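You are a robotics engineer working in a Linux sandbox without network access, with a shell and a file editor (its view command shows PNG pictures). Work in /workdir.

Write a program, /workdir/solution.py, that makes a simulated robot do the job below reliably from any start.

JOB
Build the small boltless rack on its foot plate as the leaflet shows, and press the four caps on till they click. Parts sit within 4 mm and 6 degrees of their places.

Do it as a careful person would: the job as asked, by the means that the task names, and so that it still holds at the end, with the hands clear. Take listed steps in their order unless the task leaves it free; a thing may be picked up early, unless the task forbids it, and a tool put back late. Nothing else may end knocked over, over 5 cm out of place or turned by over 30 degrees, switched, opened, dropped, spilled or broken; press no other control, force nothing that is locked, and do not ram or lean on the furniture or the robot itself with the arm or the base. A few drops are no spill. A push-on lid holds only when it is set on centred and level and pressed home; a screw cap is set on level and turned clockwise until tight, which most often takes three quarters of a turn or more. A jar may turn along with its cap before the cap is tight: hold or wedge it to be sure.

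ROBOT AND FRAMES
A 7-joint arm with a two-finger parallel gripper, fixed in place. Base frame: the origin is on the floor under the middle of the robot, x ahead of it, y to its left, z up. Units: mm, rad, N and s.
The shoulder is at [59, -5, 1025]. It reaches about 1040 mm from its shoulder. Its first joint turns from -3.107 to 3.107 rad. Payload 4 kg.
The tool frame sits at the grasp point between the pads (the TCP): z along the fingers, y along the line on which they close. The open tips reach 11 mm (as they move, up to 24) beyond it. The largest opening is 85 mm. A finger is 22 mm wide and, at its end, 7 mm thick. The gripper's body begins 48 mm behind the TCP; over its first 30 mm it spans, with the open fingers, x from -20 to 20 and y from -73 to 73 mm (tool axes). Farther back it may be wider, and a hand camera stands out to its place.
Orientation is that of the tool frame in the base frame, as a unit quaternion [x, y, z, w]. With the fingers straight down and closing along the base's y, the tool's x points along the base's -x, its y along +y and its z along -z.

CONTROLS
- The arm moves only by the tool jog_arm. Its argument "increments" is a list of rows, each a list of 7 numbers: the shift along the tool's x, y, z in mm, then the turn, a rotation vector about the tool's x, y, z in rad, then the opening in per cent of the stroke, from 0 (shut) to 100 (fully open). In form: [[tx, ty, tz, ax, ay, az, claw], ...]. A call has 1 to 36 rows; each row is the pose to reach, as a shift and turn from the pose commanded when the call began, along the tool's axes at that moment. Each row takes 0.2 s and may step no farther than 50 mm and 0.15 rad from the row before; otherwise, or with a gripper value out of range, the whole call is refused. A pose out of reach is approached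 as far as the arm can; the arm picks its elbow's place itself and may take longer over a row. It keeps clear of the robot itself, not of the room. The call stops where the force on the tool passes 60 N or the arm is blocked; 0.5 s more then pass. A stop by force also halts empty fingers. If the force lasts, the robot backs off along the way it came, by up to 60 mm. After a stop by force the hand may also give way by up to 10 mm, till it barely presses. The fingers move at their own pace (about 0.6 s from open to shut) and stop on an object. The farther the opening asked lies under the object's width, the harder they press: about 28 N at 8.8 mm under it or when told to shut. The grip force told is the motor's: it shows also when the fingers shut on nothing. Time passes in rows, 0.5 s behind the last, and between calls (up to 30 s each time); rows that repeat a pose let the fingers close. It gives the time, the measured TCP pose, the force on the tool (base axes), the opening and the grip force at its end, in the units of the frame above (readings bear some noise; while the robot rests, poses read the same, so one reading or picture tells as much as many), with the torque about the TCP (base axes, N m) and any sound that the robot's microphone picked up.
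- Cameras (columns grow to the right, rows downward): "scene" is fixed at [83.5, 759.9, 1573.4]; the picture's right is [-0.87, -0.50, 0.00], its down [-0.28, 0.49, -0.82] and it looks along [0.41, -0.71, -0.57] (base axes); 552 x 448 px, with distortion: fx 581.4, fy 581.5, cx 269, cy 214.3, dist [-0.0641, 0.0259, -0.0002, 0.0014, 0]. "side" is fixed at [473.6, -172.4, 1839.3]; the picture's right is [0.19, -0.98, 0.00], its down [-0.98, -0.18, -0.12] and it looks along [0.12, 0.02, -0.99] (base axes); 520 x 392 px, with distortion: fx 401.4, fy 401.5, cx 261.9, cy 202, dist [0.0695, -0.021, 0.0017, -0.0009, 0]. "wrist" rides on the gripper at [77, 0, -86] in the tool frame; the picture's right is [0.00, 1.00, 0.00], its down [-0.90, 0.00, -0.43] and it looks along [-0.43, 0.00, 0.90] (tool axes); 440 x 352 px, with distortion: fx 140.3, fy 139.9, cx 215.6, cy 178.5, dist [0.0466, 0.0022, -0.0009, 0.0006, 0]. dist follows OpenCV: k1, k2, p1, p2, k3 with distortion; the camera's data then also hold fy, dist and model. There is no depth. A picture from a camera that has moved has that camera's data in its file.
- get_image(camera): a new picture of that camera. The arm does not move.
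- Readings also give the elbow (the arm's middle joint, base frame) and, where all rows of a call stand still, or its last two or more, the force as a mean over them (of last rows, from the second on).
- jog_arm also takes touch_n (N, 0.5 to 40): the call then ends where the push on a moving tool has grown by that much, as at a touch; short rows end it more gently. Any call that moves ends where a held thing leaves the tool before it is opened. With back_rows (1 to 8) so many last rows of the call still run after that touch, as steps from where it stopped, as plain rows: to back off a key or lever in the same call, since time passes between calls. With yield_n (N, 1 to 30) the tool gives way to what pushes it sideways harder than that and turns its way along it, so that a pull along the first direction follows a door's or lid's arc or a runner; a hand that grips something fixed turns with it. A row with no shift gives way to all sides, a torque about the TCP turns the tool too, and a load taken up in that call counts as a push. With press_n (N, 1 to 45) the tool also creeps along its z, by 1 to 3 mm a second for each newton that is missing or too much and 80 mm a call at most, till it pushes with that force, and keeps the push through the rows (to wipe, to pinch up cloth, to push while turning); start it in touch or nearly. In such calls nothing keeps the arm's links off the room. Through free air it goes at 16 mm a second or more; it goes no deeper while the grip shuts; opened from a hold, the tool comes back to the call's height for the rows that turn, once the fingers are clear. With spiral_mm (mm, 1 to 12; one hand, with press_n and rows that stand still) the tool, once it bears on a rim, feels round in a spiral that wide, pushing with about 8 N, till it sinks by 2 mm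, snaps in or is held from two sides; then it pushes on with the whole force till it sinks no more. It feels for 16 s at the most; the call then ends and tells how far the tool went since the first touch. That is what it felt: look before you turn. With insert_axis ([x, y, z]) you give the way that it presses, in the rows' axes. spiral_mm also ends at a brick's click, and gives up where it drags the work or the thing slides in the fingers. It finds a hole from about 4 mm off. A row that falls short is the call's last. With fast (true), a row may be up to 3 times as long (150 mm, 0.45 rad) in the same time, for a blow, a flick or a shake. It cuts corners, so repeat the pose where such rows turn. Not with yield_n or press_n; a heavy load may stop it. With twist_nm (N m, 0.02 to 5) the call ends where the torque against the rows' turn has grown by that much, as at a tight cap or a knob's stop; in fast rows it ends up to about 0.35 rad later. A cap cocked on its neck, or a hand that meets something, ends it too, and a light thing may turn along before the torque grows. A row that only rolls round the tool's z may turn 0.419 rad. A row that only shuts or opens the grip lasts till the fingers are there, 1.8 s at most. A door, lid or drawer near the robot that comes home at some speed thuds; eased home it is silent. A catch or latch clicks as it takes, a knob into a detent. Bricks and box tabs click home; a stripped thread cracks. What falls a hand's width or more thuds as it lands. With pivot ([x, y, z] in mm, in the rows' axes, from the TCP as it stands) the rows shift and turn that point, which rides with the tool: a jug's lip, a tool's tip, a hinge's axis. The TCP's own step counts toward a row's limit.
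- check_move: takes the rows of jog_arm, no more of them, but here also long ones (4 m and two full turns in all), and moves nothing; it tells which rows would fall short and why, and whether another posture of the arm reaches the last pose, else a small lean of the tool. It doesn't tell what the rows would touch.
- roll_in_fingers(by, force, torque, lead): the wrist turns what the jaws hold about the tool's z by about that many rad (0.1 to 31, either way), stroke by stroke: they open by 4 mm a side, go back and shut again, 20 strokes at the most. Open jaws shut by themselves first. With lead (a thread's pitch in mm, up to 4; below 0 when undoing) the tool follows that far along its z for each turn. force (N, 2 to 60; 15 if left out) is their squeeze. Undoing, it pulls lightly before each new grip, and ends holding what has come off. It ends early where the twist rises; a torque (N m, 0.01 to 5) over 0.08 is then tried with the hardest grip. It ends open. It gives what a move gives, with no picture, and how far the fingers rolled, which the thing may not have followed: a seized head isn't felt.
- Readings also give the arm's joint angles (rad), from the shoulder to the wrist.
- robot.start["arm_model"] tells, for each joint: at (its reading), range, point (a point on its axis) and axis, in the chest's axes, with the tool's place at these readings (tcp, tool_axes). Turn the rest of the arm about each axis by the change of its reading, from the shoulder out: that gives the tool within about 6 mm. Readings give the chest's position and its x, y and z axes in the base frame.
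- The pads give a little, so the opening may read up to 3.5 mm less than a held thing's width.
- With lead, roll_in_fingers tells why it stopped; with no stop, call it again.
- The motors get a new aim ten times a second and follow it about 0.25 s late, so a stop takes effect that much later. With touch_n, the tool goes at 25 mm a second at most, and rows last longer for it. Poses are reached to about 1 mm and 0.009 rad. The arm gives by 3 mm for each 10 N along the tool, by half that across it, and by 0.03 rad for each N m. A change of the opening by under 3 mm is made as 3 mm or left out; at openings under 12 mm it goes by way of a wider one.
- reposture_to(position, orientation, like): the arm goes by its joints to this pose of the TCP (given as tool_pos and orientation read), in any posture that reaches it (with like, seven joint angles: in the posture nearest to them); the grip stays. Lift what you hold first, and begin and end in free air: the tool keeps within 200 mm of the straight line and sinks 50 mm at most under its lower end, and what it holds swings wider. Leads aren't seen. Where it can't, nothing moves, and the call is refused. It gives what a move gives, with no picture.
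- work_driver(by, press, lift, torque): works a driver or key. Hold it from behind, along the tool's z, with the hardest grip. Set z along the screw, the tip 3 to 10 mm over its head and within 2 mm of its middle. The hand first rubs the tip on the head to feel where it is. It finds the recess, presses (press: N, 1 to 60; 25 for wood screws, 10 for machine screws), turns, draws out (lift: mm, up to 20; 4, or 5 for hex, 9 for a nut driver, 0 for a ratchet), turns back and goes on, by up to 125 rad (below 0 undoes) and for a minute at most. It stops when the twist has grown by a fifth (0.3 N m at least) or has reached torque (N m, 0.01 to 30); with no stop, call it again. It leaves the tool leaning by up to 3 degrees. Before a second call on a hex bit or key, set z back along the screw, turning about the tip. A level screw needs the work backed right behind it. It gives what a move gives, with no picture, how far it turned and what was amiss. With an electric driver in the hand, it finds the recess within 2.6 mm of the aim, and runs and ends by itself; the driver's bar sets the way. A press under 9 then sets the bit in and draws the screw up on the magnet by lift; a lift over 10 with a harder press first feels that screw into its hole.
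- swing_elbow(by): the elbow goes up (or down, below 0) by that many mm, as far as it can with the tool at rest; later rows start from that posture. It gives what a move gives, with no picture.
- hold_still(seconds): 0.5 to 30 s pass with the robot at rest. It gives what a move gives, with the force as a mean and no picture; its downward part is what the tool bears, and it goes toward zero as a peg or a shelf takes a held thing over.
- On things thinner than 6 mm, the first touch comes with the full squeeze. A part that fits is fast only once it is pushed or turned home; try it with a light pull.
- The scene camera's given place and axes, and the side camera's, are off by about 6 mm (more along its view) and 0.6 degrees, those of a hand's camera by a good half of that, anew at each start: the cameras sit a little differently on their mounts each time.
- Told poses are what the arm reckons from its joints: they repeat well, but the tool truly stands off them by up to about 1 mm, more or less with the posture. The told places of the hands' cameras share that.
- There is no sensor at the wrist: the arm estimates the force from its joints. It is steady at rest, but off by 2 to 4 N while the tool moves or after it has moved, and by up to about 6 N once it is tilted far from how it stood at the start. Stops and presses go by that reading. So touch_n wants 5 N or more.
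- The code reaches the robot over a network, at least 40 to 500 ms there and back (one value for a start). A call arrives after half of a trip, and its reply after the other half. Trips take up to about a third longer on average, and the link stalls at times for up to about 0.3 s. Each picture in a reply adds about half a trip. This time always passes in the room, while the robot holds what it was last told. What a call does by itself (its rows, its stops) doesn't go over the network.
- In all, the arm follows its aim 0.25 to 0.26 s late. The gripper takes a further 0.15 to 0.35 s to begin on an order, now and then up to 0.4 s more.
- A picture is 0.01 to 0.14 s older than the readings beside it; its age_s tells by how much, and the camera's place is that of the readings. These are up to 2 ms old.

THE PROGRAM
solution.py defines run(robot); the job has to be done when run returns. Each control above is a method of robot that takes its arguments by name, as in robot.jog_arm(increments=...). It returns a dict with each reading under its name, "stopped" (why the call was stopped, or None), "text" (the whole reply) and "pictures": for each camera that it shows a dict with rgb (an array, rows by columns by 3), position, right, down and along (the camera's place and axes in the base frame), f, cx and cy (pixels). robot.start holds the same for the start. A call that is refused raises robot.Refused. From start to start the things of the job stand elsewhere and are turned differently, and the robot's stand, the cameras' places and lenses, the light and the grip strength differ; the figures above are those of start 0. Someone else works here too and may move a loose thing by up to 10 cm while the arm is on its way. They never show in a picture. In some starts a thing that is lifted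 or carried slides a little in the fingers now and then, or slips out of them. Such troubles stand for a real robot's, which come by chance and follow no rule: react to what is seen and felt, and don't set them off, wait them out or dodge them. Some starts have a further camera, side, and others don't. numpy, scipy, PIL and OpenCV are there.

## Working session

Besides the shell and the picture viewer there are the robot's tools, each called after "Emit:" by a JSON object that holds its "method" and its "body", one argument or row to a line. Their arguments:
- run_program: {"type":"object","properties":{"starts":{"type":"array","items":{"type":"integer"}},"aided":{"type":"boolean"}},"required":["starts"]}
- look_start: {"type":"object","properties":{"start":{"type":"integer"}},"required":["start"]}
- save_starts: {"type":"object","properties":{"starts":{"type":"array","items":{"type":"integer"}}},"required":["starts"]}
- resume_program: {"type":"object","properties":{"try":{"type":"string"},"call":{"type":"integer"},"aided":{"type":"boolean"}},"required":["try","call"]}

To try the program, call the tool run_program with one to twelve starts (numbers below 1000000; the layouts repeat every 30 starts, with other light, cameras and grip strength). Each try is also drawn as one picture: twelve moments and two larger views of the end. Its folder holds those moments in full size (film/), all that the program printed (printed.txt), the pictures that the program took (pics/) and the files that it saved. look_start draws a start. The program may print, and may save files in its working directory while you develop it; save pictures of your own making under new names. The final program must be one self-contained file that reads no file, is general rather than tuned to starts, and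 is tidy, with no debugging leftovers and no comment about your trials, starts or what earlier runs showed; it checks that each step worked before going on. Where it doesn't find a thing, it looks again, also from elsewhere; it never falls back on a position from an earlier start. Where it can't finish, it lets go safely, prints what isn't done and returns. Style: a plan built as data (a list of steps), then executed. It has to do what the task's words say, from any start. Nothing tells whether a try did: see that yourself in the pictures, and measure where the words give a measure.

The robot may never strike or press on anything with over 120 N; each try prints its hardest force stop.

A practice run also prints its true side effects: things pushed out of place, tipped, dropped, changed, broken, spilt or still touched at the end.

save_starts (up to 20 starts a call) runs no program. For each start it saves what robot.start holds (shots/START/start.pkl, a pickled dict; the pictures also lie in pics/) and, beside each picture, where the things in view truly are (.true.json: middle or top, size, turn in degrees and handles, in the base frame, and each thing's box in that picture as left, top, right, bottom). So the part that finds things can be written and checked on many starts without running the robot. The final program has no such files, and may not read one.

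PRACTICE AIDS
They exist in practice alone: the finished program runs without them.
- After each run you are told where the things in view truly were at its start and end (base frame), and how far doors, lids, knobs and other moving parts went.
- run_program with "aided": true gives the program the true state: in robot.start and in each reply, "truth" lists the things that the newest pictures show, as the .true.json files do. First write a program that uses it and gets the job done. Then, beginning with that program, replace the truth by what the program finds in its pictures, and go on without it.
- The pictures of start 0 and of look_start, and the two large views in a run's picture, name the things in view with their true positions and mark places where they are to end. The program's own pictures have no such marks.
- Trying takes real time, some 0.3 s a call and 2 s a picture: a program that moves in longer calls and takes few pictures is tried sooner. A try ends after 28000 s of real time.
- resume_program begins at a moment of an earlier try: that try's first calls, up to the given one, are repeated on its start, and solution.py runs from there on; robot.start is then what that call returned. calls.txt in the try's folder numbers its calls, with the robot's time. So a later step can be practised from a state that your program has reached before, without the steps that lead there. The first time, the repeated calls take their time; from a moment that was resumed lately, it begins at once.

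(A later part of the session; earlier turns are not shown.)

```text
truly, at the end (base frame, mm): rack foot plate middle [628.0, -135.0, 761.0], turned -179.0 degrees; rack post middle [476.0, 9.0, 820.0], turned -99.0 degrees; rack post middle [765.0, 35.0, 750.0], turned 16.0 degrees; rack post middle [685.0, -15.0, 756.0], turned -28.0 degrees; rack post middle [577.0, 273.0, 820.0], turned 2.0 degrees; rack beam middle [637.0, -290.0, 752.0], turned -169.0 degrees; rack beam middle [470.0, -368.0, 752.0], turned 108.0 degrees; rack deck middle [682.0, -519.0, 758.0], turned 70.0 degrees; post cap middle [498.0, 259.0, 748.0], turned -67.0 degrees; post cap middle [433.0, -22.0, 748.0], turned 6.0 degrees; post cap middle [463.0, 112.0, 748.0], turned -54.0 degrees; post cap middle [781.0, 181.0, 748.0], turned 52.0 degrees; rack leaflet middle [942.0, -91.0, 873.0], turned -87.0 degrees; post holder middle [588.0, 114.0, 760.0], turned -114.0 degrees
 [ 355.6 -339.3 1060. ] err [ 0.1 -0.  -0.3] [-0.001   0.0026  0.0027] F [0.3, 1.4, 1.6] w 85.2 0.1 t 5.3 None real 1.0 []
go [ 289.4  327.7 1010. ] err [-1.   0.3  0.3] [ 0.0035 -0.0021 -0.0004] F [0.2, -0.6, 0.4] w 85.2 0.0 t 11.8 None real 5.0 []
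pic 0 A real 1.6
go [ 395.5  217.9 1010. ] err [-0.9 -0.6  0.2] [ 0.0044 -0.0024  0.001 ] F [0.0, 0.1, 1.0] w 85.2 0.0 t 15.3 None real 1.9 []
pic 1 A real 0.8
go [ 452.7   76.3 1010. ] err [-0.7 -0.1 -0.1] [-0.0009 -0.0023  0.0043] F [0.1, -1.0, 0.9] w 85.2 0.2 t 18.8 None real 1.9 []
pic 2 A real 1.1
go [ 452.7  -76.3 1010. ] err [-0.1 -0.6 -0.1] [ 0.0024 -0.0021 -0.0019] F [-1.8, -0.6, 1.3] w 85.2 0.1 t 22.1 None real 2.0 []
pic 3 A real 0.6
go [ 395.5 -217.9 1010. ] err [ 0.1 -0.  -0.5] [-0.0004 -0.0013  0.0048] F [0.7, 1.2, 0.5] w 85.2 0.0 t 25.6 None real 2.1 []
pic 4 A real 1.0
go [ 289.4 -327.7 1010. ] err [-0.1 -0.7 -0.1] [-0.0006  0.0011  0.0006] F [-0.1, 1.6, 0.7] w 85.2 0.1 t 28.9 None real 1.5 []
pic 5 A real 1.0
pic 6 scene real 0.9
pic 7 side real 0.7
go [ 466.3 -520.1 1000. ] err [ 0.1 -0.4 -0.5] [0.0062 0.0016 0.0008] F [0.0, 1.2, 0.6] w 85.2 0.1 t 33.3 None real 1.8 []
pic 8 B real 0.7
go [ 625.7 -339.9 1000. ] err [-0.1 -0.3  0.3] [ 0.0008 -0.0042 -0.0009] F [0.1, 0.3, 0.7] w 85.2 0.0 t 37.6 None real 1.8 []
pic 9 B real 0.8
go [ 710.  -114.6 1000. ] err [ 0.2  0.3 -0.2] [0.0022 0.0046 0.0039] F [-0.1, -0.1, 1.5] w 85.2 0.1 t 40.9 None real 1.8 []
pic 10 B real 0.6
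go [ 707.9  125.9 1000. ] err [-0.4 -0.   0.4] [-0.0032  0.0003 -0.0012] F [-1.0, -1.1, 0.0] w 85.2 0.0 t 45.1 None real 1.8 []
pic 11 B real 0.8
go [ 619.7  349.7 1000. ] err [-0.7  0.3  0.1] [-0.0021 -0.0058  0.0056] F [1.3, -0.5, 0.8] w 85.2 0.1 t 48.4 None real 1.7 []
pic 12 B real 0.7
go [ 457.2  527.1 1000. ] err [-1.2 -0.1 -0.5] [ 0.0013 -0.003   0.004 ] F [-0.2, 0.8, 0.6] w 85.2 0.0 t 52.7 None real 1.9 []
pic 13 B real 1.0
go [ 595.1 -127.2 1000. ] err [-0.4 -0.6 -1.1] [ 0.006  -0.0007 -0.0032] F [0.3, 0.5, 1.7] w 85.2 0.0 t 57.3 None real 2.1 []
go [640.5 -59.  964. ] err [-0.2 -0.2 -0.1] [ 0.0013 -0.0015 -0.0016] F [-0.6, 0.6, 1.0] w 85.2 0.1 t 60.8 None real 1.9 []
pic 14 plate real 1.0
go [ 602.4 -128.9  937.6] err [-0.4 -0.4  0.2] [-0.0021 -0.0024  0.0053] F [0.6, 0.7, 1.2] w 85.2 0.1 t 64.9 None real 2.1 []
pic 15 plate real 0.7
go [ 604.9 -208.5  964. ] err [-0.3 -0.1 -0.3] [ 0.0024 -0.0032 -0.0024] F [0.6, 0.7, 1.6] w 85.2 0.1 t 69.1 None real 2.0 []
pic 16 plate real 1.1
REAL 1798129369.5884938 1798129420.3108172

start 22: the program ran to its end; ended at 62 s after 35 calls; force stops 0; side effects: none; picture: runs/008_start22/film.png
truly, at the start (base frame, mm): rack foot plate middle [768.0, -156.0, 761.0], turned 84.0 degrees; rack post middle [537.0, 96.0, 820.0], turned -134.0 degrees; rack post middle [559.0, 14.0, 820.0], turned -50.0 degrees; rack post middle [678.0, 255.0, 820.0], turned 36.0 degrees; rack post middle [634.0, 72.0, 750.0], turned 139.0 degrees; rack beam middle [517.0, -349.0, 752.0], turned 88.0 degrees; rack beam middle [592.0, -428.0, 752.0], turned -90.0 degrees; rack deck middle [787.0, -515.0, 758.0], turned -51.0 degrees; post cap middle [768.0, 333.0, 748.0], turned -71.0 degrees; post cap middle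 [614.0, 217.0, 748.0], turned -16.0 degrees; post cap middle [588.0, 168.0, 748.0], turned 97.0 degrees; post cap middle [661.0, 62.0, 748.0], turned 39.0 degrees
truly, at the end (base frame, mm): rack foot plate middle [768.0, -156.0, 761.0], turned 84.0 degrees; rack post middle [537.0, 96.0, 820.0], turned -134.0 degrees; rack post middle [559.0, 14.0, 820.0], turned -50.0 degrees; rack post middle [678.0, 255.0, 820.0], turned 36.0 degrees; rack post middle [634.0, 72.0, 750.0], turned 139.0 degrees; rack beam middle [517.0, -349.0, 752.0], turned 88.0 degrees; rack beam middle [592.0, -428.0, 752.0], turned -90.0 degrees; rack deck middle [787.0, -515.0, 758.0], turned -51.0 degrees; post cap middle [768.0, 333.0, 748.0], turned -71.0 degrees; post cap middle [614.0, 217.0, 748.0], turned -16.0 degrees; post cap middle [588.0, 168.0, 748.0], turned 97.0 degrees; post cap middle [661.0, 62.0, 748.0], turned 39.0 degrees; rack leaflet middle [1033.0, -62.0, 873.0], turned -89.0 degrees
 0.5] [-0.0017  0.0041  0.0009] F [-0.1, 0.9, -0.3] w 85.1 0.1 t 5.9 None real 1.7 []
go [ 289.4  327.7 1010. ] err [-0.6  0.6  0.1] [-0.0009  0.0007 -0.0029] F [-0.1, 0.2, 0.4] w 85.1 0.0 t 9.4 None real 2.9 []
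pic 0 A real 1.9
go [ 395.5  217.9 1010. ] err [0.3 0.3 0.7] [ 0.0033 -0.0026 -0.0037] F [0.1, 1.9, -0.6] w 85.1 0.0 t 12.8 None real 1.9 []
pic 1 A real 1.9
go [ 452.7   76.3 1010. ] err [ 0.3  0.1 -0.2] [-0.0013  0.0041  0.    ] F [-0.1, 0.4, 0.4] w 85.1 0.0 t 16.2 None real 1.9 []
pic 2 A real 1.2
go [ 452.7  -76.3 1010. ] err [-0.2  0.2  0. ] [0.0011 0.0021 0.0019] F [-0.7, 2.1, 0.4] w 85.1 0.0 t 19.2 None real 1.8 []
pic 3 A real 1.6
go [ 395.5 -217.9 1010. ] err [ 0.2 -0.5  0.1] [ 0.0022 -0.0005  0.005 ] F [-0.4, 0.1, 1.6] w 85.1 0.1 t 22.8 None real 1.8 []
pic 4 A real 0.9
go [ 289.4 -327.7 1010. ] err [ 0.1 -0.8 -0.3] [ 0.0005 -0.0038 -0.0012] F [-1.1, 0.1, 0.4] w 85.1 0.1 t 25.2 None real 0.8 []
pic 5 A real 3.2
pic 6 scene real 1.5
pic 7 side real 1.4
go [ 466.3 -520.1 1000. ] err [ 0.3 -0.4 -0.2] [0.0062 0.0016 0.0008] F [-0.6, 0.8, 0.1] w 85.1 0.0 t 29.4 None real 1.6 []
pic 8 B real 1.1
go [ 625.7 -339.9 1000. ] err [ 0.6  0.8 -0.5] [-0.0038  0.0037 -0.0015] F [0.8, 0.3, -0.4] w 85.1 0.0 t 33.7 None real 2.1 []
pic 9 B real 1.3
go [ 710.  -114.6 1000. ] err [ 0.   0.7 -0.7] [-0.0012  0.0059  0.0007] F [0.0, -0.9, 0.6] w 85.1 0.1 t 37.0 None real 1.5 []
pic 10 B real 1.0
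go [ 707.9  125.9 1000. ] err [-0.8 -0.1 -0.5] [-0.0032  0.0003 -0.0012] F [0.5, 0.7, -0.8] w 85.1 0.0 t 41.3 None real 2.3 []
pic 11 B real 1.7
go [ 619.7  349.7 1000. ] err [ 28.  -71.7   0. ] [ 0.0026 -0.0024  0.3241] F [-0.8, 0.9, 0.2] w 85.1 0.0 t 44.3 None real 1.9 []
pic 12 B real 1.1
go [ 457.2  527.1 1000. ] err [   6.4 -147.2    1.1] [ 0.0049 -0.0022  0.1129] F [0.1, 1.6, 0.4] w 85.1 0.0 t 48.4 None real 2.0 []
pic 13 B real 0.9
go [ 597.1 -118.3 1000. ] err [  79.9 -126.4   -2.9] [ 0.006  -0.0006  0.1169] F [1.1, 1.5, 0.1] w 85.1 0.2 t 53.4 None real 1.9 []
go [696.2 -61.5 964. ] err [  16.8 -153.8   18. ] [-6.000e-04 -8.800e-03  9.893e-01] F [-0.6, 1.1, -0.2] w 85.1 0.1 t 55.5 None real 2.6 []
pic 14 plate real 0.6
go [ 659.3 -132.   937.6] err [  92.6 -153.6   17.6] [ 0.     -0.0147  0.9896] F [0.0, 1.7, -0.4] w 85.1 0.0 t 59.7 None real 2.7 []
pic 15 plate real 1.0
go [ 663.2 -211.5  964. ] err [ 90.  -74.2  -8.4] [ 0.4244 -0.2652 -0.4415] F [0.5, 0.3, 0.2] w 85.1 0.0 t 61.3 None real 1.1 []
pic 16 plate real 0.6
REAL 1798129323.2122214 1798129380.2961323

start 25: the program ran to its end; ended at 65 s after 35 calls; force stops 0; side effects: none; picture: runs/008_start25/film.png
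truly, at the start (base frame, mm): rack foot plate middle [597.0, -198.0, 761.0], turned 23.0 degrees; rack post middle [539.0, 38.0, 820.0], turned -26.0 degrees; rack post middle [587.0, -39.0, 759.0], turned -5.0 degrees; rack post middle [711.0, 224.0, 820.0], turned -179.0 degrees; rack post middle [551.0, 127.0, 820.0], turned 102.0 degrees; rack beam middle [539.0, -481.0, 752.0], turned -92.0 degrees; rack beam middle [454.0, -505.0, 752.0], turned 112.0 degrees; rack deck middle [725.0, -530.0, 758.0], turned -137.0 degrees; post cap middle [476.0, 313.0, 748.0], turned -16.0 degrees; post cap middle [467.0, 75.0, 748.0], turned 47.0 degrees; post cap middle [502.0, -29.0, 749.0], turned -95.0 degrees; post cap middle [414.0, 104.0, 748.0], turned -84.0 degrees; post holder middle [677.0, 51.0, 760.0], turned -106.0 degrees
truly, at the end (base frame, mm): rack foot plate middle [597.0, -198.0, 761.0], turned 23.0 degrees; rack post middle [539.0, 38.0, 820.0], turned -26.0 degrees; rack post middle [587.0, -39.0, 759.0], turned -5.0 degrees; rack post middle [711.0, 224.0, 820.0], turned -179.0 degrees; rack post middle [551.0, 127.0, 820.0], turned 102.0 degrees; rack beam middle [539.0, -481.0, 752.0], turned -92.0 degrees; rack beam middle [454.0, -505.0, 752.0], turned 112.0 degrees; rack deck middle [725.0, -530.0, 758.0], turned -137.0 degrees; post cap middle [476.0, 313.0, 748.0], turned -16.0 degrees; post cap middle [467.0, 75.0, 748.0], turned 47.0 degrees; post cap middle [502.0, -29.0, 749.0], turned -95.0 degrees; post cap middle [414.0, 104.0, 748.0], turned -84.0 degrees; post holder middle [677.0, 51.0, 760.0], turned -106.0 degrees; rack leaflet middle [948.0, -158.0, 873.0], turned -100.0 degrees
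-196.  1060. ] err [-0.3 -0.8  0.1] [-0.0004 -0.0019  0.0028] F [-0.4, 1.3, -0.5] w 85.2 0.0 t 5.4 None real 0.9 []
go [ 289.4  327.7 1010. ] err [-0.6  0.1  0.2] [0.002  0.0015 0.0017] F [0.7, 0.2, -0.6] w 85.2 0.0 t 9.3 None real 1.6 []
pic 0 A real 0.7
go [ 395.5  217.9 1010. ] err [-0.2 -1.  -0.2] [ 0.0025 -0.003  -0.0003] F [-1.0, 0.8, -0.7] w 85.2 0.1 t 12.5 None real 0.8 []
pic 1 A real 0.7
go [ 452.7   76.3 1010. ] err [0.  0.1 0.3] [ 0.0004 -0.0024 -0.0015] F [-1.4, 0.7, -0.1] w 85.2 0.0 t 16.0 None real 1.6 []
pic 2 A real 0.8
go [ 452.7  -76.3 1010. ] err [-0.5 -0.8 -0.3] [ 0.0024  0.0022 -0.004 ] F [-0.1, 2.0, -1.1] w 85.2 0.1 t 19.2 None real 1.6 []
pic 3 A real 1.0
go [ 395.5 -217.9 1010. ] err [ 0.1 -0.3 -0.2] [-0.0013 -0.0031  0.005 ] F [0.3, 1.8, -0.5] w 85.2 0.0 t 22.5 None real 2.5 []
pic 4 A real 0.8
go [ 289.4 -327.7 1010. ] err [-0.4 -0.3 -0.1] [-0.0032 -0.0027 -0.002 ] F [0.8, -0.7, -0.1] w 85.2 0.1 t 25.7 None real 1.6 []
pic 5 A real 1.4
pic 6 scene real 1.2
pic 7 side real 0.7
go [ 466.3 -520.1 1000. ] err [-0.  -0.7 -0.7] [ 0.0031 -0.0046 -0.0026] F [0.8, 0.3, -1.5] w 85.2 0.0 t 29.6 None real 2.0 []
pic 8 B real 0.7
go [ 625.7 -339.9 1000. ] err [ 0.3 -0.1 -0.6] [-0.0002  0.      0.0029] F [-1.1, 0.6, 1.2] w 85.2 0.1 t 33.8 None real 2.1 []
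pic 9 B real 1.0
go [ 710.  -114.6 1000. ] err [0.2 0.4 0.5] [-0.001  -0.003   0.0018] F [-1.0, 0.0, -0.8] w 85.2 0.0 t 36.7 None real 1.5 []
pic 10 B real 0.5
go [ 707.9  125.9 1000. ] err [ 0.  -0.3  0. ] [-0.0035 -0.0043  0.0001] F [-1.1, -0.3, -1.2] w 85.2 0.0 t 40.9 None real 2.5 []
pic 11 B real 1.5
go [ 619.7  349.7 1000. ] err [-0.3 -0.4  0.2] [ 0.0008 -0.      0.0019] F [1.3, 1.1, -1.1] w 85.2 0.0 t 44.0 None real 2.0 []
pic 12 B real 1.3
go [ 457.2  527.1 1000. ] err [ 0.1 -0.1 -0.2] [-0.0019  0.0035 -0.0022] F [0.8, 1.7, 0.2] w 85.2 0.1 t 48.2 None real 2.4 []
pic 13 B real 2.1
go [ 576.  -190.3 1000. ] err [-0.3 -0.7 -0.8] [-0.0016  0.0023  0.0036] F [-0.9, 0.5, -0.1] w 85.2 0.1 t 53.3 None real 3.2 []
go [ 618.5 -124.1  964. ] err [-0.1 -0.4 -0.4] [ 0.0012 -0.0016 -0.0041] F [-0.7, -1.1, -0.4] w 85.2 0.0 t 56.7 None real 2.2 []
pic 14 plate real 0.6
go [ 572.3 -188.9  937.6] err [ 0.1 -0.2  0.5] [-0.001  -0.0045  0.0048] F [0.5, -0.2, 0.1] w 85.2 0.0 t 60.6 None real 2.9 []
pic 15 plate real 2.4
go [ 565.3 -268.2  964. ] err [-0.2 -0.  -0.7] [0.0006 0.0028 0.001 ] F [0.4, 0.8, 0.3] w 85.2 0.0 t 64.6 None real 2.0 []
pic 16 plate real 1.7
REAL 1798129301.2170436 1798129354.664088

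start 26: the program ran to its end; ended at 74 s after 35 calls; force stops 0; side effects: none; picture: runs/008_start26/film.png
truly, at the start (base frame, mm): rack foot plate middle [567.0, -184.0, 761.0], turned 79.0 degrees; rack post middle [492.0, 74.0, 820.0], turned -12.0 degrees; rack post middle [395.0, -42.0, 820.0], turned 7.0 degrees; rack post middle [582.0, 212.0, 820.0], turned 61.0 degrees; rack post middle [651.0, 54.0, 836.0], turned -128.0 degrees; rack beam middle [546.0, -524.0, 752.0], turned 122.0 degrees; rack beam middle [407.0, -509.0, 752.0], turned -98.0 degrees; rack deck middle [798.0, -523.0, 758.0], turned 120.0 degrees; post cap middle [398.0, 187.0, 748.0], turned 120.0 degrees; post cap middle [437.0, 39.0, 748.0], turned 62.0 degrees; post cap middle [521.0, 251.0, 748.0], turned 84.0 degrees; post cap middle [381.0, -94.0, 748.0], turned -31.0 degrees; post holder middle [599.0, 71.0, 760.0], turned -97.0 degrees
truly, at the end (base frame, mm): rack foot plate middle [567.0, -184.0, 761.0], turned 79.0 degrees; rack post middle [492.0, 74.0, 820.0], turned -12.0 degrees; rack post middle [395.0, -42.0, 820.0], turned 7.0 degrees; rack post middle [582.0, 212.0, 820.0], turned 61.0 degrees; rack post middle [651.0, 54.0, 836.0], turned -128.0 degrees; rack beam middle [546.0, -524.0, 752.0], turned 122.0 degrees; rack beam middle [407.0, -509.0, 752.0], turned -98.0 degrees; rack deck middle [798.0, -523.0, 758.0], turned 120.0 degrees; post cap middle [398.0, 187.0, 748.0], turned 120.0 degrees; post cap middle [437.0, 39.0, 748.0], turned 62.0 degrees; post cap middle [521.0, 251.0, 748.0], turned 84.0 degrees; post cap middle [381.0, -94.0, 748.0], turned -31.0 degrees; rack leaflet middle [875.0, -112.0, 873.0],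 turned -87.0 degrees; post holder middle [599.0, 71.0, 760.0], turned -97.0 degrees
70.8 -183.6 1060. ] err [0.2 0.2 0.2] [ 0.0039 -0.0008  0.0011] F [0.5, -0.4, -0.4] w 85.3 0.0 t 5.6 None real 1.2 []
go [ 289.4  327.7 1010. ] err [-0.3  0.3  0.1] [ 0.0028 -0.0028  0.0039] F [-0.4, 1.2, -0.7] w 85.3 0.1 t 9.8 None real 3.2 []
pic 0 A real 1.3
go [ 395.5  217.9 1010. ] err [ 0.5 -0.2  0.1] [-0.0002 -0.0022 -0.0005] F [0.1, 1.8, -0.3] w 85.3 0.0 t 13.4 None real 2.0 []
pic 1 A real 1.2
go [ 452.7   76.3 1010. ] err [0.7 0.6 0.2] [ 0.0011  0.0038 -0.0015] F [-2.5, 0.5, -1.0] w 85.3 0.0 t 17.2 None real 2.2 []
pic 2 A real 1.1
go [ 452.7  -76.3 1010. ] err [ 0.3 -0.4  0.1] [ 0.0024 -0.0061 -0.0001] F [-0.1, 2.0, -2.1] w 85.3 0.1 t 20.8 None real 1.7 []
pic 3 A real 1.3
go [ 395.5 -217.9 1010. ] err [ 0.7  0.1 -0.2] [ 0.0007  0.002  -0.0021] F [-1.9, 0.1, -0.6] w 85.3 0.1 t 24.6 None real 1.9 []
pic 4 A real 0.7
go [ 289.4 -327.7 1010. ] err [-0.4 -0.2 -0.4] [-0.     -0.0056 -0.0011] F [-1.8, 0.3, -0.6] w 85.3 0.1 t 28.1 None real 1.7 []
pic 5 A real 1.1
pic 6 scene real 1.0
pic 7 side real 0.8
go [ 466.3 -520.1 1000. ] err [ 0.2  0.6 -0.6] [-0.0037  0.0025 -0.0036] F [-1.4, 0.4, 0.0] w 85.3 0.1 t 32.9 None real 1.9 []
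pic 8 B real 0.9
go [ 625.7 -339.9 1000. ] err [-0.5 -0.5 -0.4] [-0.0015 -0.0044  0.0008] F [-1.6, 0.5, -1.0] w 85.3 0.1 t 37.5 None real 1.9 []
pic 9 B real 1.0
go [ 710.  -114.6 1000. ] err [ 0.   0.3 -0.2] [-0.0035  0.0004 -0.0007] F [-1.1, -0.6, -1.3] w 85.3 0.0 t 41.0 None real 1.2 []
pic 10 B real 0.8
go [ 707.9  125.9 1000. ] err [ 0.2 -0.3  0.6] [-0.001  -0.0056  0.0029] F [-0.1, 0.8, -1.1] w 85.3 0.0 t 45.6 None real 1.9 []
pic 11 B real 0.9
go [ 619.7  349.7 1000. ] err [-0.7  0.5 -0.3] [ 0.003  -0.0022  0.0002] F [-0.2, -0.2, -0.5] w 85.3 0.1 t 48.9 None real 1.6 []
pic 12 B real 0.8
go [ 457.2  527.1 1000. ] err [0.1 0.1 0.1] [-0.0017 -0.0053 -0.0007] F [2.9, -0.2, 0.2] w 85.3 0.2 t 53.5 None real 2.3 []
pic 13 B real 1.0
go [ 577.  -187.6 1000. ] err [ 0.7  0.3 -0.2] [0.0003 0.002  0.0004] F [-0.2, -0.8, 0.0] w 85.3 0.0 t 59.7 None real 2.8 []
go [ 588.1 -109.9  964. ] err [ 0.2 -0.7  0.5] [0.     0.     0.0007] F [0.1, 0.4, 0.1] w 85.3 0.1 t 64.0 None real 2.9 []
pic 14 plate real 0.8
go [ 542.2 -175.   937.6] err [0.2 0.1 0.2] [-0.0005  0.0013  0.0013] F [-1.9, 0.9, -0.5] w 85.3 0.0 t 68.4 None real 2.1 []
pic 15 plate real 1.0
go [ 535.7 -254.3  964. ] err [ 0.2 -0.5  0. ] [0.0061 0.0016 0.0031] F [0.2, -0.1, 0.3] w 85.3 0.1 t 72.7 None real 2.0 []
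pic 16 plate real 0.8
REAL 1798129369.5209844 1798129421.360721

start 27: the program ran to its end; ended at 61 s after 35 calls; force stops 0; side effects: none; picture: runs/008_start27/film.png
truly, at the start (base frame, mm): rack foot plate middle [736.0, -172.0, 761.0], turned 97.0 degrees; rack post middle [566.0, 108.0, 820.0], turned -64.0 degrees; rack post middle [874.0, -133.0, 820.0], turned 115.0 degrees; rack post middle [655.0, 38.0, 820.0], turned -83.0 degrees; rack post middle [773.0, 229.0, 820.0], turned -171.0 degrees; rack beam middle [588.0, -479.0, 752.0], turned -104.0 degrees; rack beam middle [553.0, -203.0, 752.0], turned -76.0 degrees; rack deck middle [795.0, -479.0, 758.0], turned 25.0 degrees; post cap middle [701.0, 27.0, 748.0], turned 61.0 degrees; post cap middle [634.0, 121.0, 748.0], turned 165.0 degrees; post cap middle [561.0, -20.0, 748.0], turned -165.0 degrees; post cap middle [596.0, 196.0, 748.0], turned -2.0 degrees; post holder middle [773.0, 130.0, 760.0], turned -90.0 degrees
truly, at the end (base frame, mm): rack foot plate middle [736.0, -172.0, 761.0], turned 97.0 degrees; rack post middle [566.0, 108.0, 820.0], turned -64.0 degrees; rack post middle [874.0, -133.0, 820.0], turned 115.0 degrees; rack post middle [655.0, 38.0, 820.0], turned -83.0 degrees; rack post middle [773.0, 229.0, 820.0], turned -171.0 degrees; rack beam middle [588.0, -479.0, 752.0], turned -104.0 degrees; rack beam middle [553.0, -203.0, 752.0], turned -76.0 degrees; rack deck middle [795.0, -479.0, 758.0], turned 25.0 degrees; post cap middle [701.0, 27.0, 748.0], turned 61.0 degrees; post cap middle [634.0, 121.0, 748.0], turned 165.0 degrees; post cap middle [561.0, -20.0, 748.0], turned -165.0 degrees; post cap middle [596.0, 196.0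, 748.0], turned -2.0 degrees; rack leaflet middle [1028.0, -103.0, 873.0], turned -97.0 degrees
0.0038 -0.0063] F [-1.0, -0.5, -0.2] w 85.2 0.0 t 5.5 None real 1.0 []
go [ 289.4  327.7 1010. ] err [-0.6 -0.1 -0.2] [ 0.0016 -0.0027 -0.0008] F [-0.1, -1.2, -0.3] w 85.2 0.0 t 7.9 None real 1.1 []
pic 0 A real 0.8
go [ 395.5  217.9 1010. ] err [-0.5  0.5 -0.1] [ 0.0065 -0.0003 -0.0038] F [-1.3, -0.1, -0.4] w 85.2 0.0 t 11.3 None real 1.0 []
pic 1 A real 0.8
go [ 452.7   76.3 1010. ] err [ 0.3  0.3 -0.1] [ 0.0052 -0.0005  0.0058] F [0.0, 1.4, 0.2] w 85.2 0.0 t 14.9 None real 1.7 []
pic 2 A real 1.0
go [ 452.7  -76.3 1010. ] err [0.2 0.  0. ] [ 0.0013 -0.0003  0.002 ] F [-1.3, 0.0, -0.4] w 85.2 0.1 t 18.0 None real 1.9 []
pic 3 A real 1.4
go [ 395.5 -217.9 1010. ] err [ 0.1 -0.1 -0.4] [ 0.0024  0.0011 -0.0017] F [-0.1, 1.1, -0.3] w 85.2 0.0 t 21.5 None real 1.9 []
pic 4 A real 1.0
go [ 289.4 -327.7 1010. ] err [-0.1  0.3 -0.3] [ 0.0034 -0.0025 -0.0028] F [-0.5, -0.6, 0.0] w 85.2 0.0 t 24.1 None real 1.2 []
pic 5 A real 1.4
pic 6 scene real 1.2
pic 7 side real 0.8
go [ 466.3 -520.1 1000. ] err [ 1.1  0.4 -0.7] [ 0.0005  0.0039 -0.0039] F [-0.2, 0.1, -0.2] w 85.2 0.2 t 28.4 None real 2.1 []
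pic 8 B real 0.8
go [ 625.7 -339.9 1000. ] err [ 0.6  0.4 -0.5] [0.0016 0.0061 0.0013] F [-1.0, 0.0, -1.0] w 85.2 0.0 t 32.8 None real 2.2 []
pic 9 B real 1.1
go [ 710.  -114.6 1000. ] err [ 0.   0.7 -0.3] [0.0014 0.0028 0.004 ] F [-0.1, -0.5, -0.7] w 85.2 0.0 t 36.0 None real 1.3 []
pic 10 B real 0.8
go [ 707.9  125.9 1000. ] err [0.2 0.5 0.2] [-0.0024 -0.0012 -0.0021] F [-0.5, -0.4, -0.7] w 85.2 0.1 t 40.4 None real 2.3 []
pic 11 B real 1.6
go [ 619.7  349.7 1000. ] err [ 28.4 -71.6   0.2] [ 0.0044 -0.0009  0.3266] F [1.2, 0.9, -0.2] w 85.2 0.1 t 43.5 None real 2.0 []
pic 12 B real 1.1
go [ 457.2  527.1 1000. ] err [   5.3 -147.4    0.2] [ 0.0021 -0.0027  0.1158] F [-0.8, -1.2, -1.0] w 85.2 0.1 t 47.5 None real 2.4 []
pic 13 B real 1.6
go [ 593.  -135.6 1000. ] err [  78.5 -127.9   -2.1] [ 0.006  -0.0007  0.1111] F [0.2, 0.1, -0.3] w 85.2 0.1 t 52.4 None real 2.5 []
go [693.9 -82.  964. ] err [   7.8 -159.7   21.6] [-8.0000e-04 -8.9000e-03  1.1101e+00] F [-0.1, 0.1, -1.5] w 85.2 0.1 t 54.2 None real 1.6 []
pic 14 plate real 2.0
go [ 654.7 -151.3  937.6] err [  86.9 -148.9   24. ] [0.0179 0.0427 0.9609] F [0.0, -1.1, 0.3] w 85.2 0.0 t 58.3 None real 3.2 []
pic 15 plate real 1.2
go [ 656.  -230.9  964. ] err [ 85.1 -68.8  -2.4] [ 0.4062 -0.2381 -0.5273] F [-1.3, -2.2, 0.6] w 85.2 0.1 t 59.9 None real 0.8 []
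pic 16 plate real 2.1
REAL 1798129300.7729032 1798129352.7813458

start 28: the program ran to its end; ended at 54 s after 35 calls; force stops 0; side effects: none; picture: runs/008_start28/film.png
truly, at the start (base frame, mm): rack foot plate middle [527.0, 167.0, 761.0], turned -49.0 degrees; rack post middle [341.0, 578.0, 820.0], turned 164.0 degrees; rack post middle [645.0, 352.0, 820.0], turned -40.0 degrees; rack post middle [455.0, 404.0, 820.0], turned 44.0 degrees; rack post middle [250.0, 264.0, 820.0], turned -158.0 degrees; rack beam middle [734.0, -84.0, 752.0], turned -49.0 degrees; rack beam middle [719.0, -138.0, 752.0], turned -44.0 degrees; rack deck middle [867.0, -7.0, 758.0], turned 142.0 degrees; post cap middle [249.0, 464.0, 748.0], turned 155.0 degrees; post cap middle [566.0, 637.0, 748.0], turned 163.0 degrees; post cap middle [452.0, 57.0, 748.0], turned 62.0 degrees; post cap middle [635.0, 279.0, 748.0], turned -51.0 degrees; post holder middle [366.0, 370.0, 760.0], turned -37.0 degrees
truly, at the end (base frame, mm): rack foot plate middle [527.0, 167.0, 761.0], turned -49.0 degrees; rack post middle [341.0, 578.0, 820.0], turned 164.0 degrees; rack post middle [645.0, 352.0, 820.0], turned -40.0 degrees; rack post middle [455.0, 404.0, 820.0], turned 44.0 degrees; rack post middle [250.0, 264.0, 820.0], turned -158.0 degrees; rack beam middle [734.0, -84.0, 752.0], turned -49.0 degrees; rack beam middle [719.0, -138.0, 752.0], turned -44.0 degrees; rack deck middle [867.0, -7.0, 758.0], turned 142.0 degrees; post cap middle [249.0, 464.0, 748.0], turned 155.0 degrees; post cap middle [566.0, 637.0, 748.0], turned 163.0 degrees; post cap middle [452.0, 57.0, 748.0], turned 62.0 degrees; post cap middle [635.0, 279.0, 748.0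], turned -51.0 degrees; post holder middle [366.0, 370.0, 760.0], turned -37.0 degrees; rack leaflet middle [773.0, 447.0, 873.0], turned -43.0 degrees
0. ] err [-0.1 -0.1 -0.3] [ 0.0023 -0.0016 -0.0009] F [-1.6, -0.9, 1.2] w 85.3 0.0 t 5.1 None real 1.5 []
go [ 289.4  327.7 1010. ] err [-0.3  0.4 -0.1] [-0.0003 -0.0012 -0.003 ] F [-1.1, -1.2, -0.3] w 85.3 0.1 t 7.4 None real 2.2 []
pic 0 A real 0.7
go [ 395.5  217.9 1010. ] err [ 0.4 -0.3 -0.3] [ 0.0008  0.0011 -0.0025] F [-2.7, -1.7, 1.1] w 85.3 0.0 t 10.1 None real 1.6 []
pic 1 A real 1.0
go [ 452.7   76.3 1010. ] err [ 0.  -0.2  0. ] [-0.      0.002   0.0025] F [-1.6, -1.7, -1.0] w 85.3 0.0 t 13.0 None real 2.2 []
pic 2 A real 1.0
go [ 452.7  -76.3 1010. ] err [ 0.4  0.1 -0.2] [-0.0024 -0.0026  0.0011] F [-0.9, -1.5, -1.0] w 85.3 0.1 t 15.7 None real 1.6 []
pic 3 A real 2.8
go [ 395.5 -217.9 1010. ] err [-0.2 -0.   0. ] [-0.0033 -0.0003 -0.0003] F [1.3, -0.1, -0.7] w 85.3 0.0 t 18.6 None real 1.6 []
pic 4 A real 0.9
go [ 289.4 -327.7 1010. ] err [-0.   0.3  0.4] [-0.003  -0.0002  0.0002] F [0.0, -1.5, -1.4] w 85.3 0.0 t 21.3 None real 1.5 []
pic 5 A real 2.0
pic 6 scene real 1.8
pic 7 side real 1.5
go [ 466.3 -520.1 1000. ] err [-0.  -0.4 -1.3] [ 0.0019  0.0029 -0.0009] F [0.0, 1.5, 0.7] w 85.3 0.1 t 24.2 None real 1.5 []
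pic 8 B real 1.3
go [ 625.7 -339.9 1000. ] err [ 0.4 -0.1 -0.1] [-0.0043  0.0017  0.0024] F [-2.5, -0.6, -0.8] w 85.3 0.0 t 27.9 None real 2.1 []
pic 9 B real 1.7
go [ 710.  -114.6 1000. ] err [-0.1  0.3 -1.1] [ 0.0019 -0.0022  0.0001] F [-0.7, -0.3, -1.2] w 85.3 0.0 t 30.6 None real 1.4 []
pic 10 B real 0.8
go [ 707.9  125.9 1000. ] err [ 0.2 -0.   0. ] [ 0.0038 -0.0011  0.002 ] F [-1.1, -1.1, 0.0] w 85.3 0.1 t 34.3 None real 1.9 []
pic 11 B real 1.3
go [ 619.7  349.7 1000. ] err [-0.4  0.1 -0.4] [ 0.001  -0.002  -0.0001] F [0.5, -2.0, 0.7] w 85.3 0.1 t 37.0 None real 1.8 []
pic 12 B real 0.9
go [ 457.2  527.1 1000. ] err [-0.2  0.4 -0.2] [-0.0019  0.0035 -0.0022] F [-0.5, -0.1, -0.5] w 85.3 0.0 t 40.7 None real 2.5 []
pic 13 B real 1.2
go [ 577.9  185.2 1000. ] err [-0.2 -0.2 -0.8] [ 0.0056  0.003  -0.0039] F [-1.6, -0.3, 0.1] w 85.3 0.0 t 43.6 None real 1.6 []
go [496.  237.5 964. ] err [-0.   0.2 -0.5] [ 0.0017 -0.0011  0.0016] F [0.1, -0.2, 1.0] w 85.3 0.1 t 46.9 None real 1.7 []
pic 14 plate real 0.8
go [502.2 158.1 937.6] err [0.2 0.1 0.4] [-0.001   0.0015  0.0007] F [-1.4, -2.6, 1.4] w 85.3 0.1 t 50.4 None real 1.6 []
pic 15 plate real 0.8
go [547.7  92.8 964. ] err [ 0.7  0.3 -0.8] [ 0.0008  0.0044 -0.0004] F [-0.4, 0.1, 0.8] w 85.3 0.2 t 53.9 None real 2.0 []
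pic 16 plate real 1.8
REAL 1798129323.4116766 1798129377.2464223

start 5: the program ran to its end; ended at 55 s after 35 calls; force stops 0; side effects: none; picture: runs/008_start5/film.png
truly, at the start (base frame, mm): rack foot plate middle [470.0, -101.0, 761.0], turned -90.0 degrees; rack post middle [591.0, 1.0, 820.0], turned -61.0 degrees; rack post middle [579.0, 219.0, 820.0], turned -150.0 degrees; rack post middle [790.0, 7.0, 750.0], turned -17.0 degrees; rack post middle [594.0, 135.0, 820.0], turned -176.0 degrees; rack beam middle [506.0, -399.0, 752.0], turned -88.0 degrees; rack beam middle [424.0, -434.0, 752.0], turned -93.0 degrees; rack deck middle [620.0, -420.0, 758.0], turned -89.0 degrees; post cap middle [489.0, 364.0, 748.0], turned 32.0 degrees; post cap middle [674.0, -27.0, 748.0], turned 62.0 degrees; post cap middle [720.0, -96.0, 748.0], turned -42.0 degrees; post cap middle [825.0, 116.0, 748.0], turned -43.0 degrees; post holder middle [673.0, 180.0, 760.0], turned -90.0 degrees
truly, at the end (base frame, mm): rack foot plate middle [470.0, -101.0, 761.0], turned -90.0 degrees; rack post middle [591.0, 1.0, 820.0], turned -61.0 degrees; rack post middle [579.0, 219.0, 820.0], turned -150.0 degrees; rack post middle [790.0, 7.0, 750.0], turned -17.0 degrees; rack post middle [594.0, 135.0, 820.0], turned -176.0 degrees; rack beam middle [506.0, -399.0, 752.0], turned -88.0 degrees; rack beam middle [424.0, -434.0, 752.0], turned -93.0 degrees; rack deck middle [620.0, -420.0, 758.0], turned -89.0 degrees; post cap middle [489.0, 364.0, 748.0], turned 32.0 degrees; post cap middle [674.0, -27.0, 748.0], turned 62.0 degrees; post cap middle [720.0, -96.0, 748.0], turned -42.0 degrees; post cap middle [825.0, 116.0,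 748.0], turned -43.0 degrees; rack leaflet middle [925.0, -182.0, 873.0], turned -89.0 degrees
-0.0024  0.0015 -0.0028] F [-0.9, 1.2, -0.1] w 85.2 0.0 t 5.2 None real 1.4 []
go [ 289.4  327.7 1010. ] err [-0.6  0.2 -0.5] [-0.0017  0.0004  0.0009] F [0.2, -0.8, 0.3] w 85.2 0.1 t 7.2 None real 1.7 []
pic 0 A real 2.9
go [ 395.5  217.9 1010. ] err [ 0.5 -0.2 -0.1] [ 0.0021 -0.0054 -0.0026] F [-0.5, -0.1, 0.5] w 85.2 0.1 t 10.0 None real 1.6 []
pic 1 A real 0.9
go [ 452.7   76.3 1010. ] err [ 0.6 -0.5  0. ] [-0.0011 -0.0023 -0.0039] F [-0.4, 0.7, 0.6] w 85.2 0.1 t 12.9 None real 1.6 []
pic 2 A real 2.2
go [ 452.7  -76.3 1010. ] err [0.4 0.  0.4] [-0.0004 -0.0024  0.0015] F [-0.5, -0.4, 0.8] w 85.2 0.0 t 15.6 None real 1.5 []
pic 3 A real 0.8
go [ 395.5 -217.9 1010. ] err [ 0.6 -0.  -0.5] [ 0.0002 -0.0022  0.0005] F [-1.1, 1.3, 1.1] w 85.2 0.1 t 18.5 None real 1.5 []
pic 4 A real 1.3
go [ 289.4 -327.7 1010. ] err [-0.  -0.2 -0.7] [ 0.0045 -0.0024  0.002 ] F [-1.4, 0.6, 1.3] w 85.2 0.0 t 20.9 None real 1.5 []
pic 5 A real 2.2
pic 6 scene real 1.7
pic 7 side real 1.4
go [ 466.3 -520.1 1000. ] err [ 0.3 -0.3 -0.6] [ 0.006   0.0014 -0.0007] F [-0.7, 1.1, 1.5] w 85.2 0.0 t 24.1 None real 1.5 []
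pic 8 B real 1.0
go [ 625.7 -339.9 1000. ] err [ 0.4  0.  -1. ] [-0.0021 -0.0004  0.0028] F [-1.7, 0.1, 1.2] w 85.2 0.0 t 27.9 None real 2.1 []
pic 9 B real 1.2
go [ 710.  -114.6 1000. ] err [ 0.   0.3 -0.1] [ 0.0018  0.0023 -0.0004] F [-0.1, 1.1, 0.3] w 85.2 0.1 t 30.5 None real 1.6 []
pic 10 B real 0.8
go [ 707.9  125.9 1000. ] err [-0.2  0.6 -0.4] [-0.0007 -0.0004 -0.0019] F [-0.5, -0.4, -0.1] w 85.2 0.0 t 34.3 None real 2.2 []
pic 11 B real 1.4
go [ 619.7  349.7 1000. ] err [ 28.8 -72.3  -0.4] [ 0.0029 -0.0025  0.3221] F [-1.3, -0.7, 1.1] w 85.2 0.0 t 36.8 None real 1.8 []
pic 12 B real 0.7
go [ 457.2  527.1 1000. ] err [   6.8 -147.1    0.7] [ 0.008  -0.0052  0.114 ] F [-1.4, -0.4, -0.4] w 85.2 0.1 t 40.2 None real 2.0 []
pic 13 B real 0.7
go [ 594.  -131.6 1000. ] err [  81.2 -127.9   -2.8] [ 0.006  -0.0007  0.1174] F [0.2, 0.1, -0.1] w 85.2 0.1 t 44.6 None real 1.6 []
go [483.1 -25.1 964. ] err [  69.9 -140.3   -2. ] [ 0.0039 -0.0046  0.1127] F [-0.9, 1.2, 0.2] w 85.2 0.1 t 47.8 None real 1.2 []
pic 14 plate real 0.8
go [444.4 -94.7 937.6] err [  78.3 -144.7   -2.9] [ 0.0033 -0.0025  0.1144] F [-1.0, 0.2, 0.1] w 85.2 0.1 t 51.3 None real 2.5 []
pic 15 plate real 0.6
go [ 446.3 -174.3  964. ] err [  87.2 -143.9   -3.6] [ 0.0063 -0.0053  0.1154] F [-0.9, -0.2, 0.1] w 85.2 0.0 t 54.8 None real 2.5 []
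pic 16 plate real 0.8
REAL 1798129326.2212114 1798129378.8146257
```

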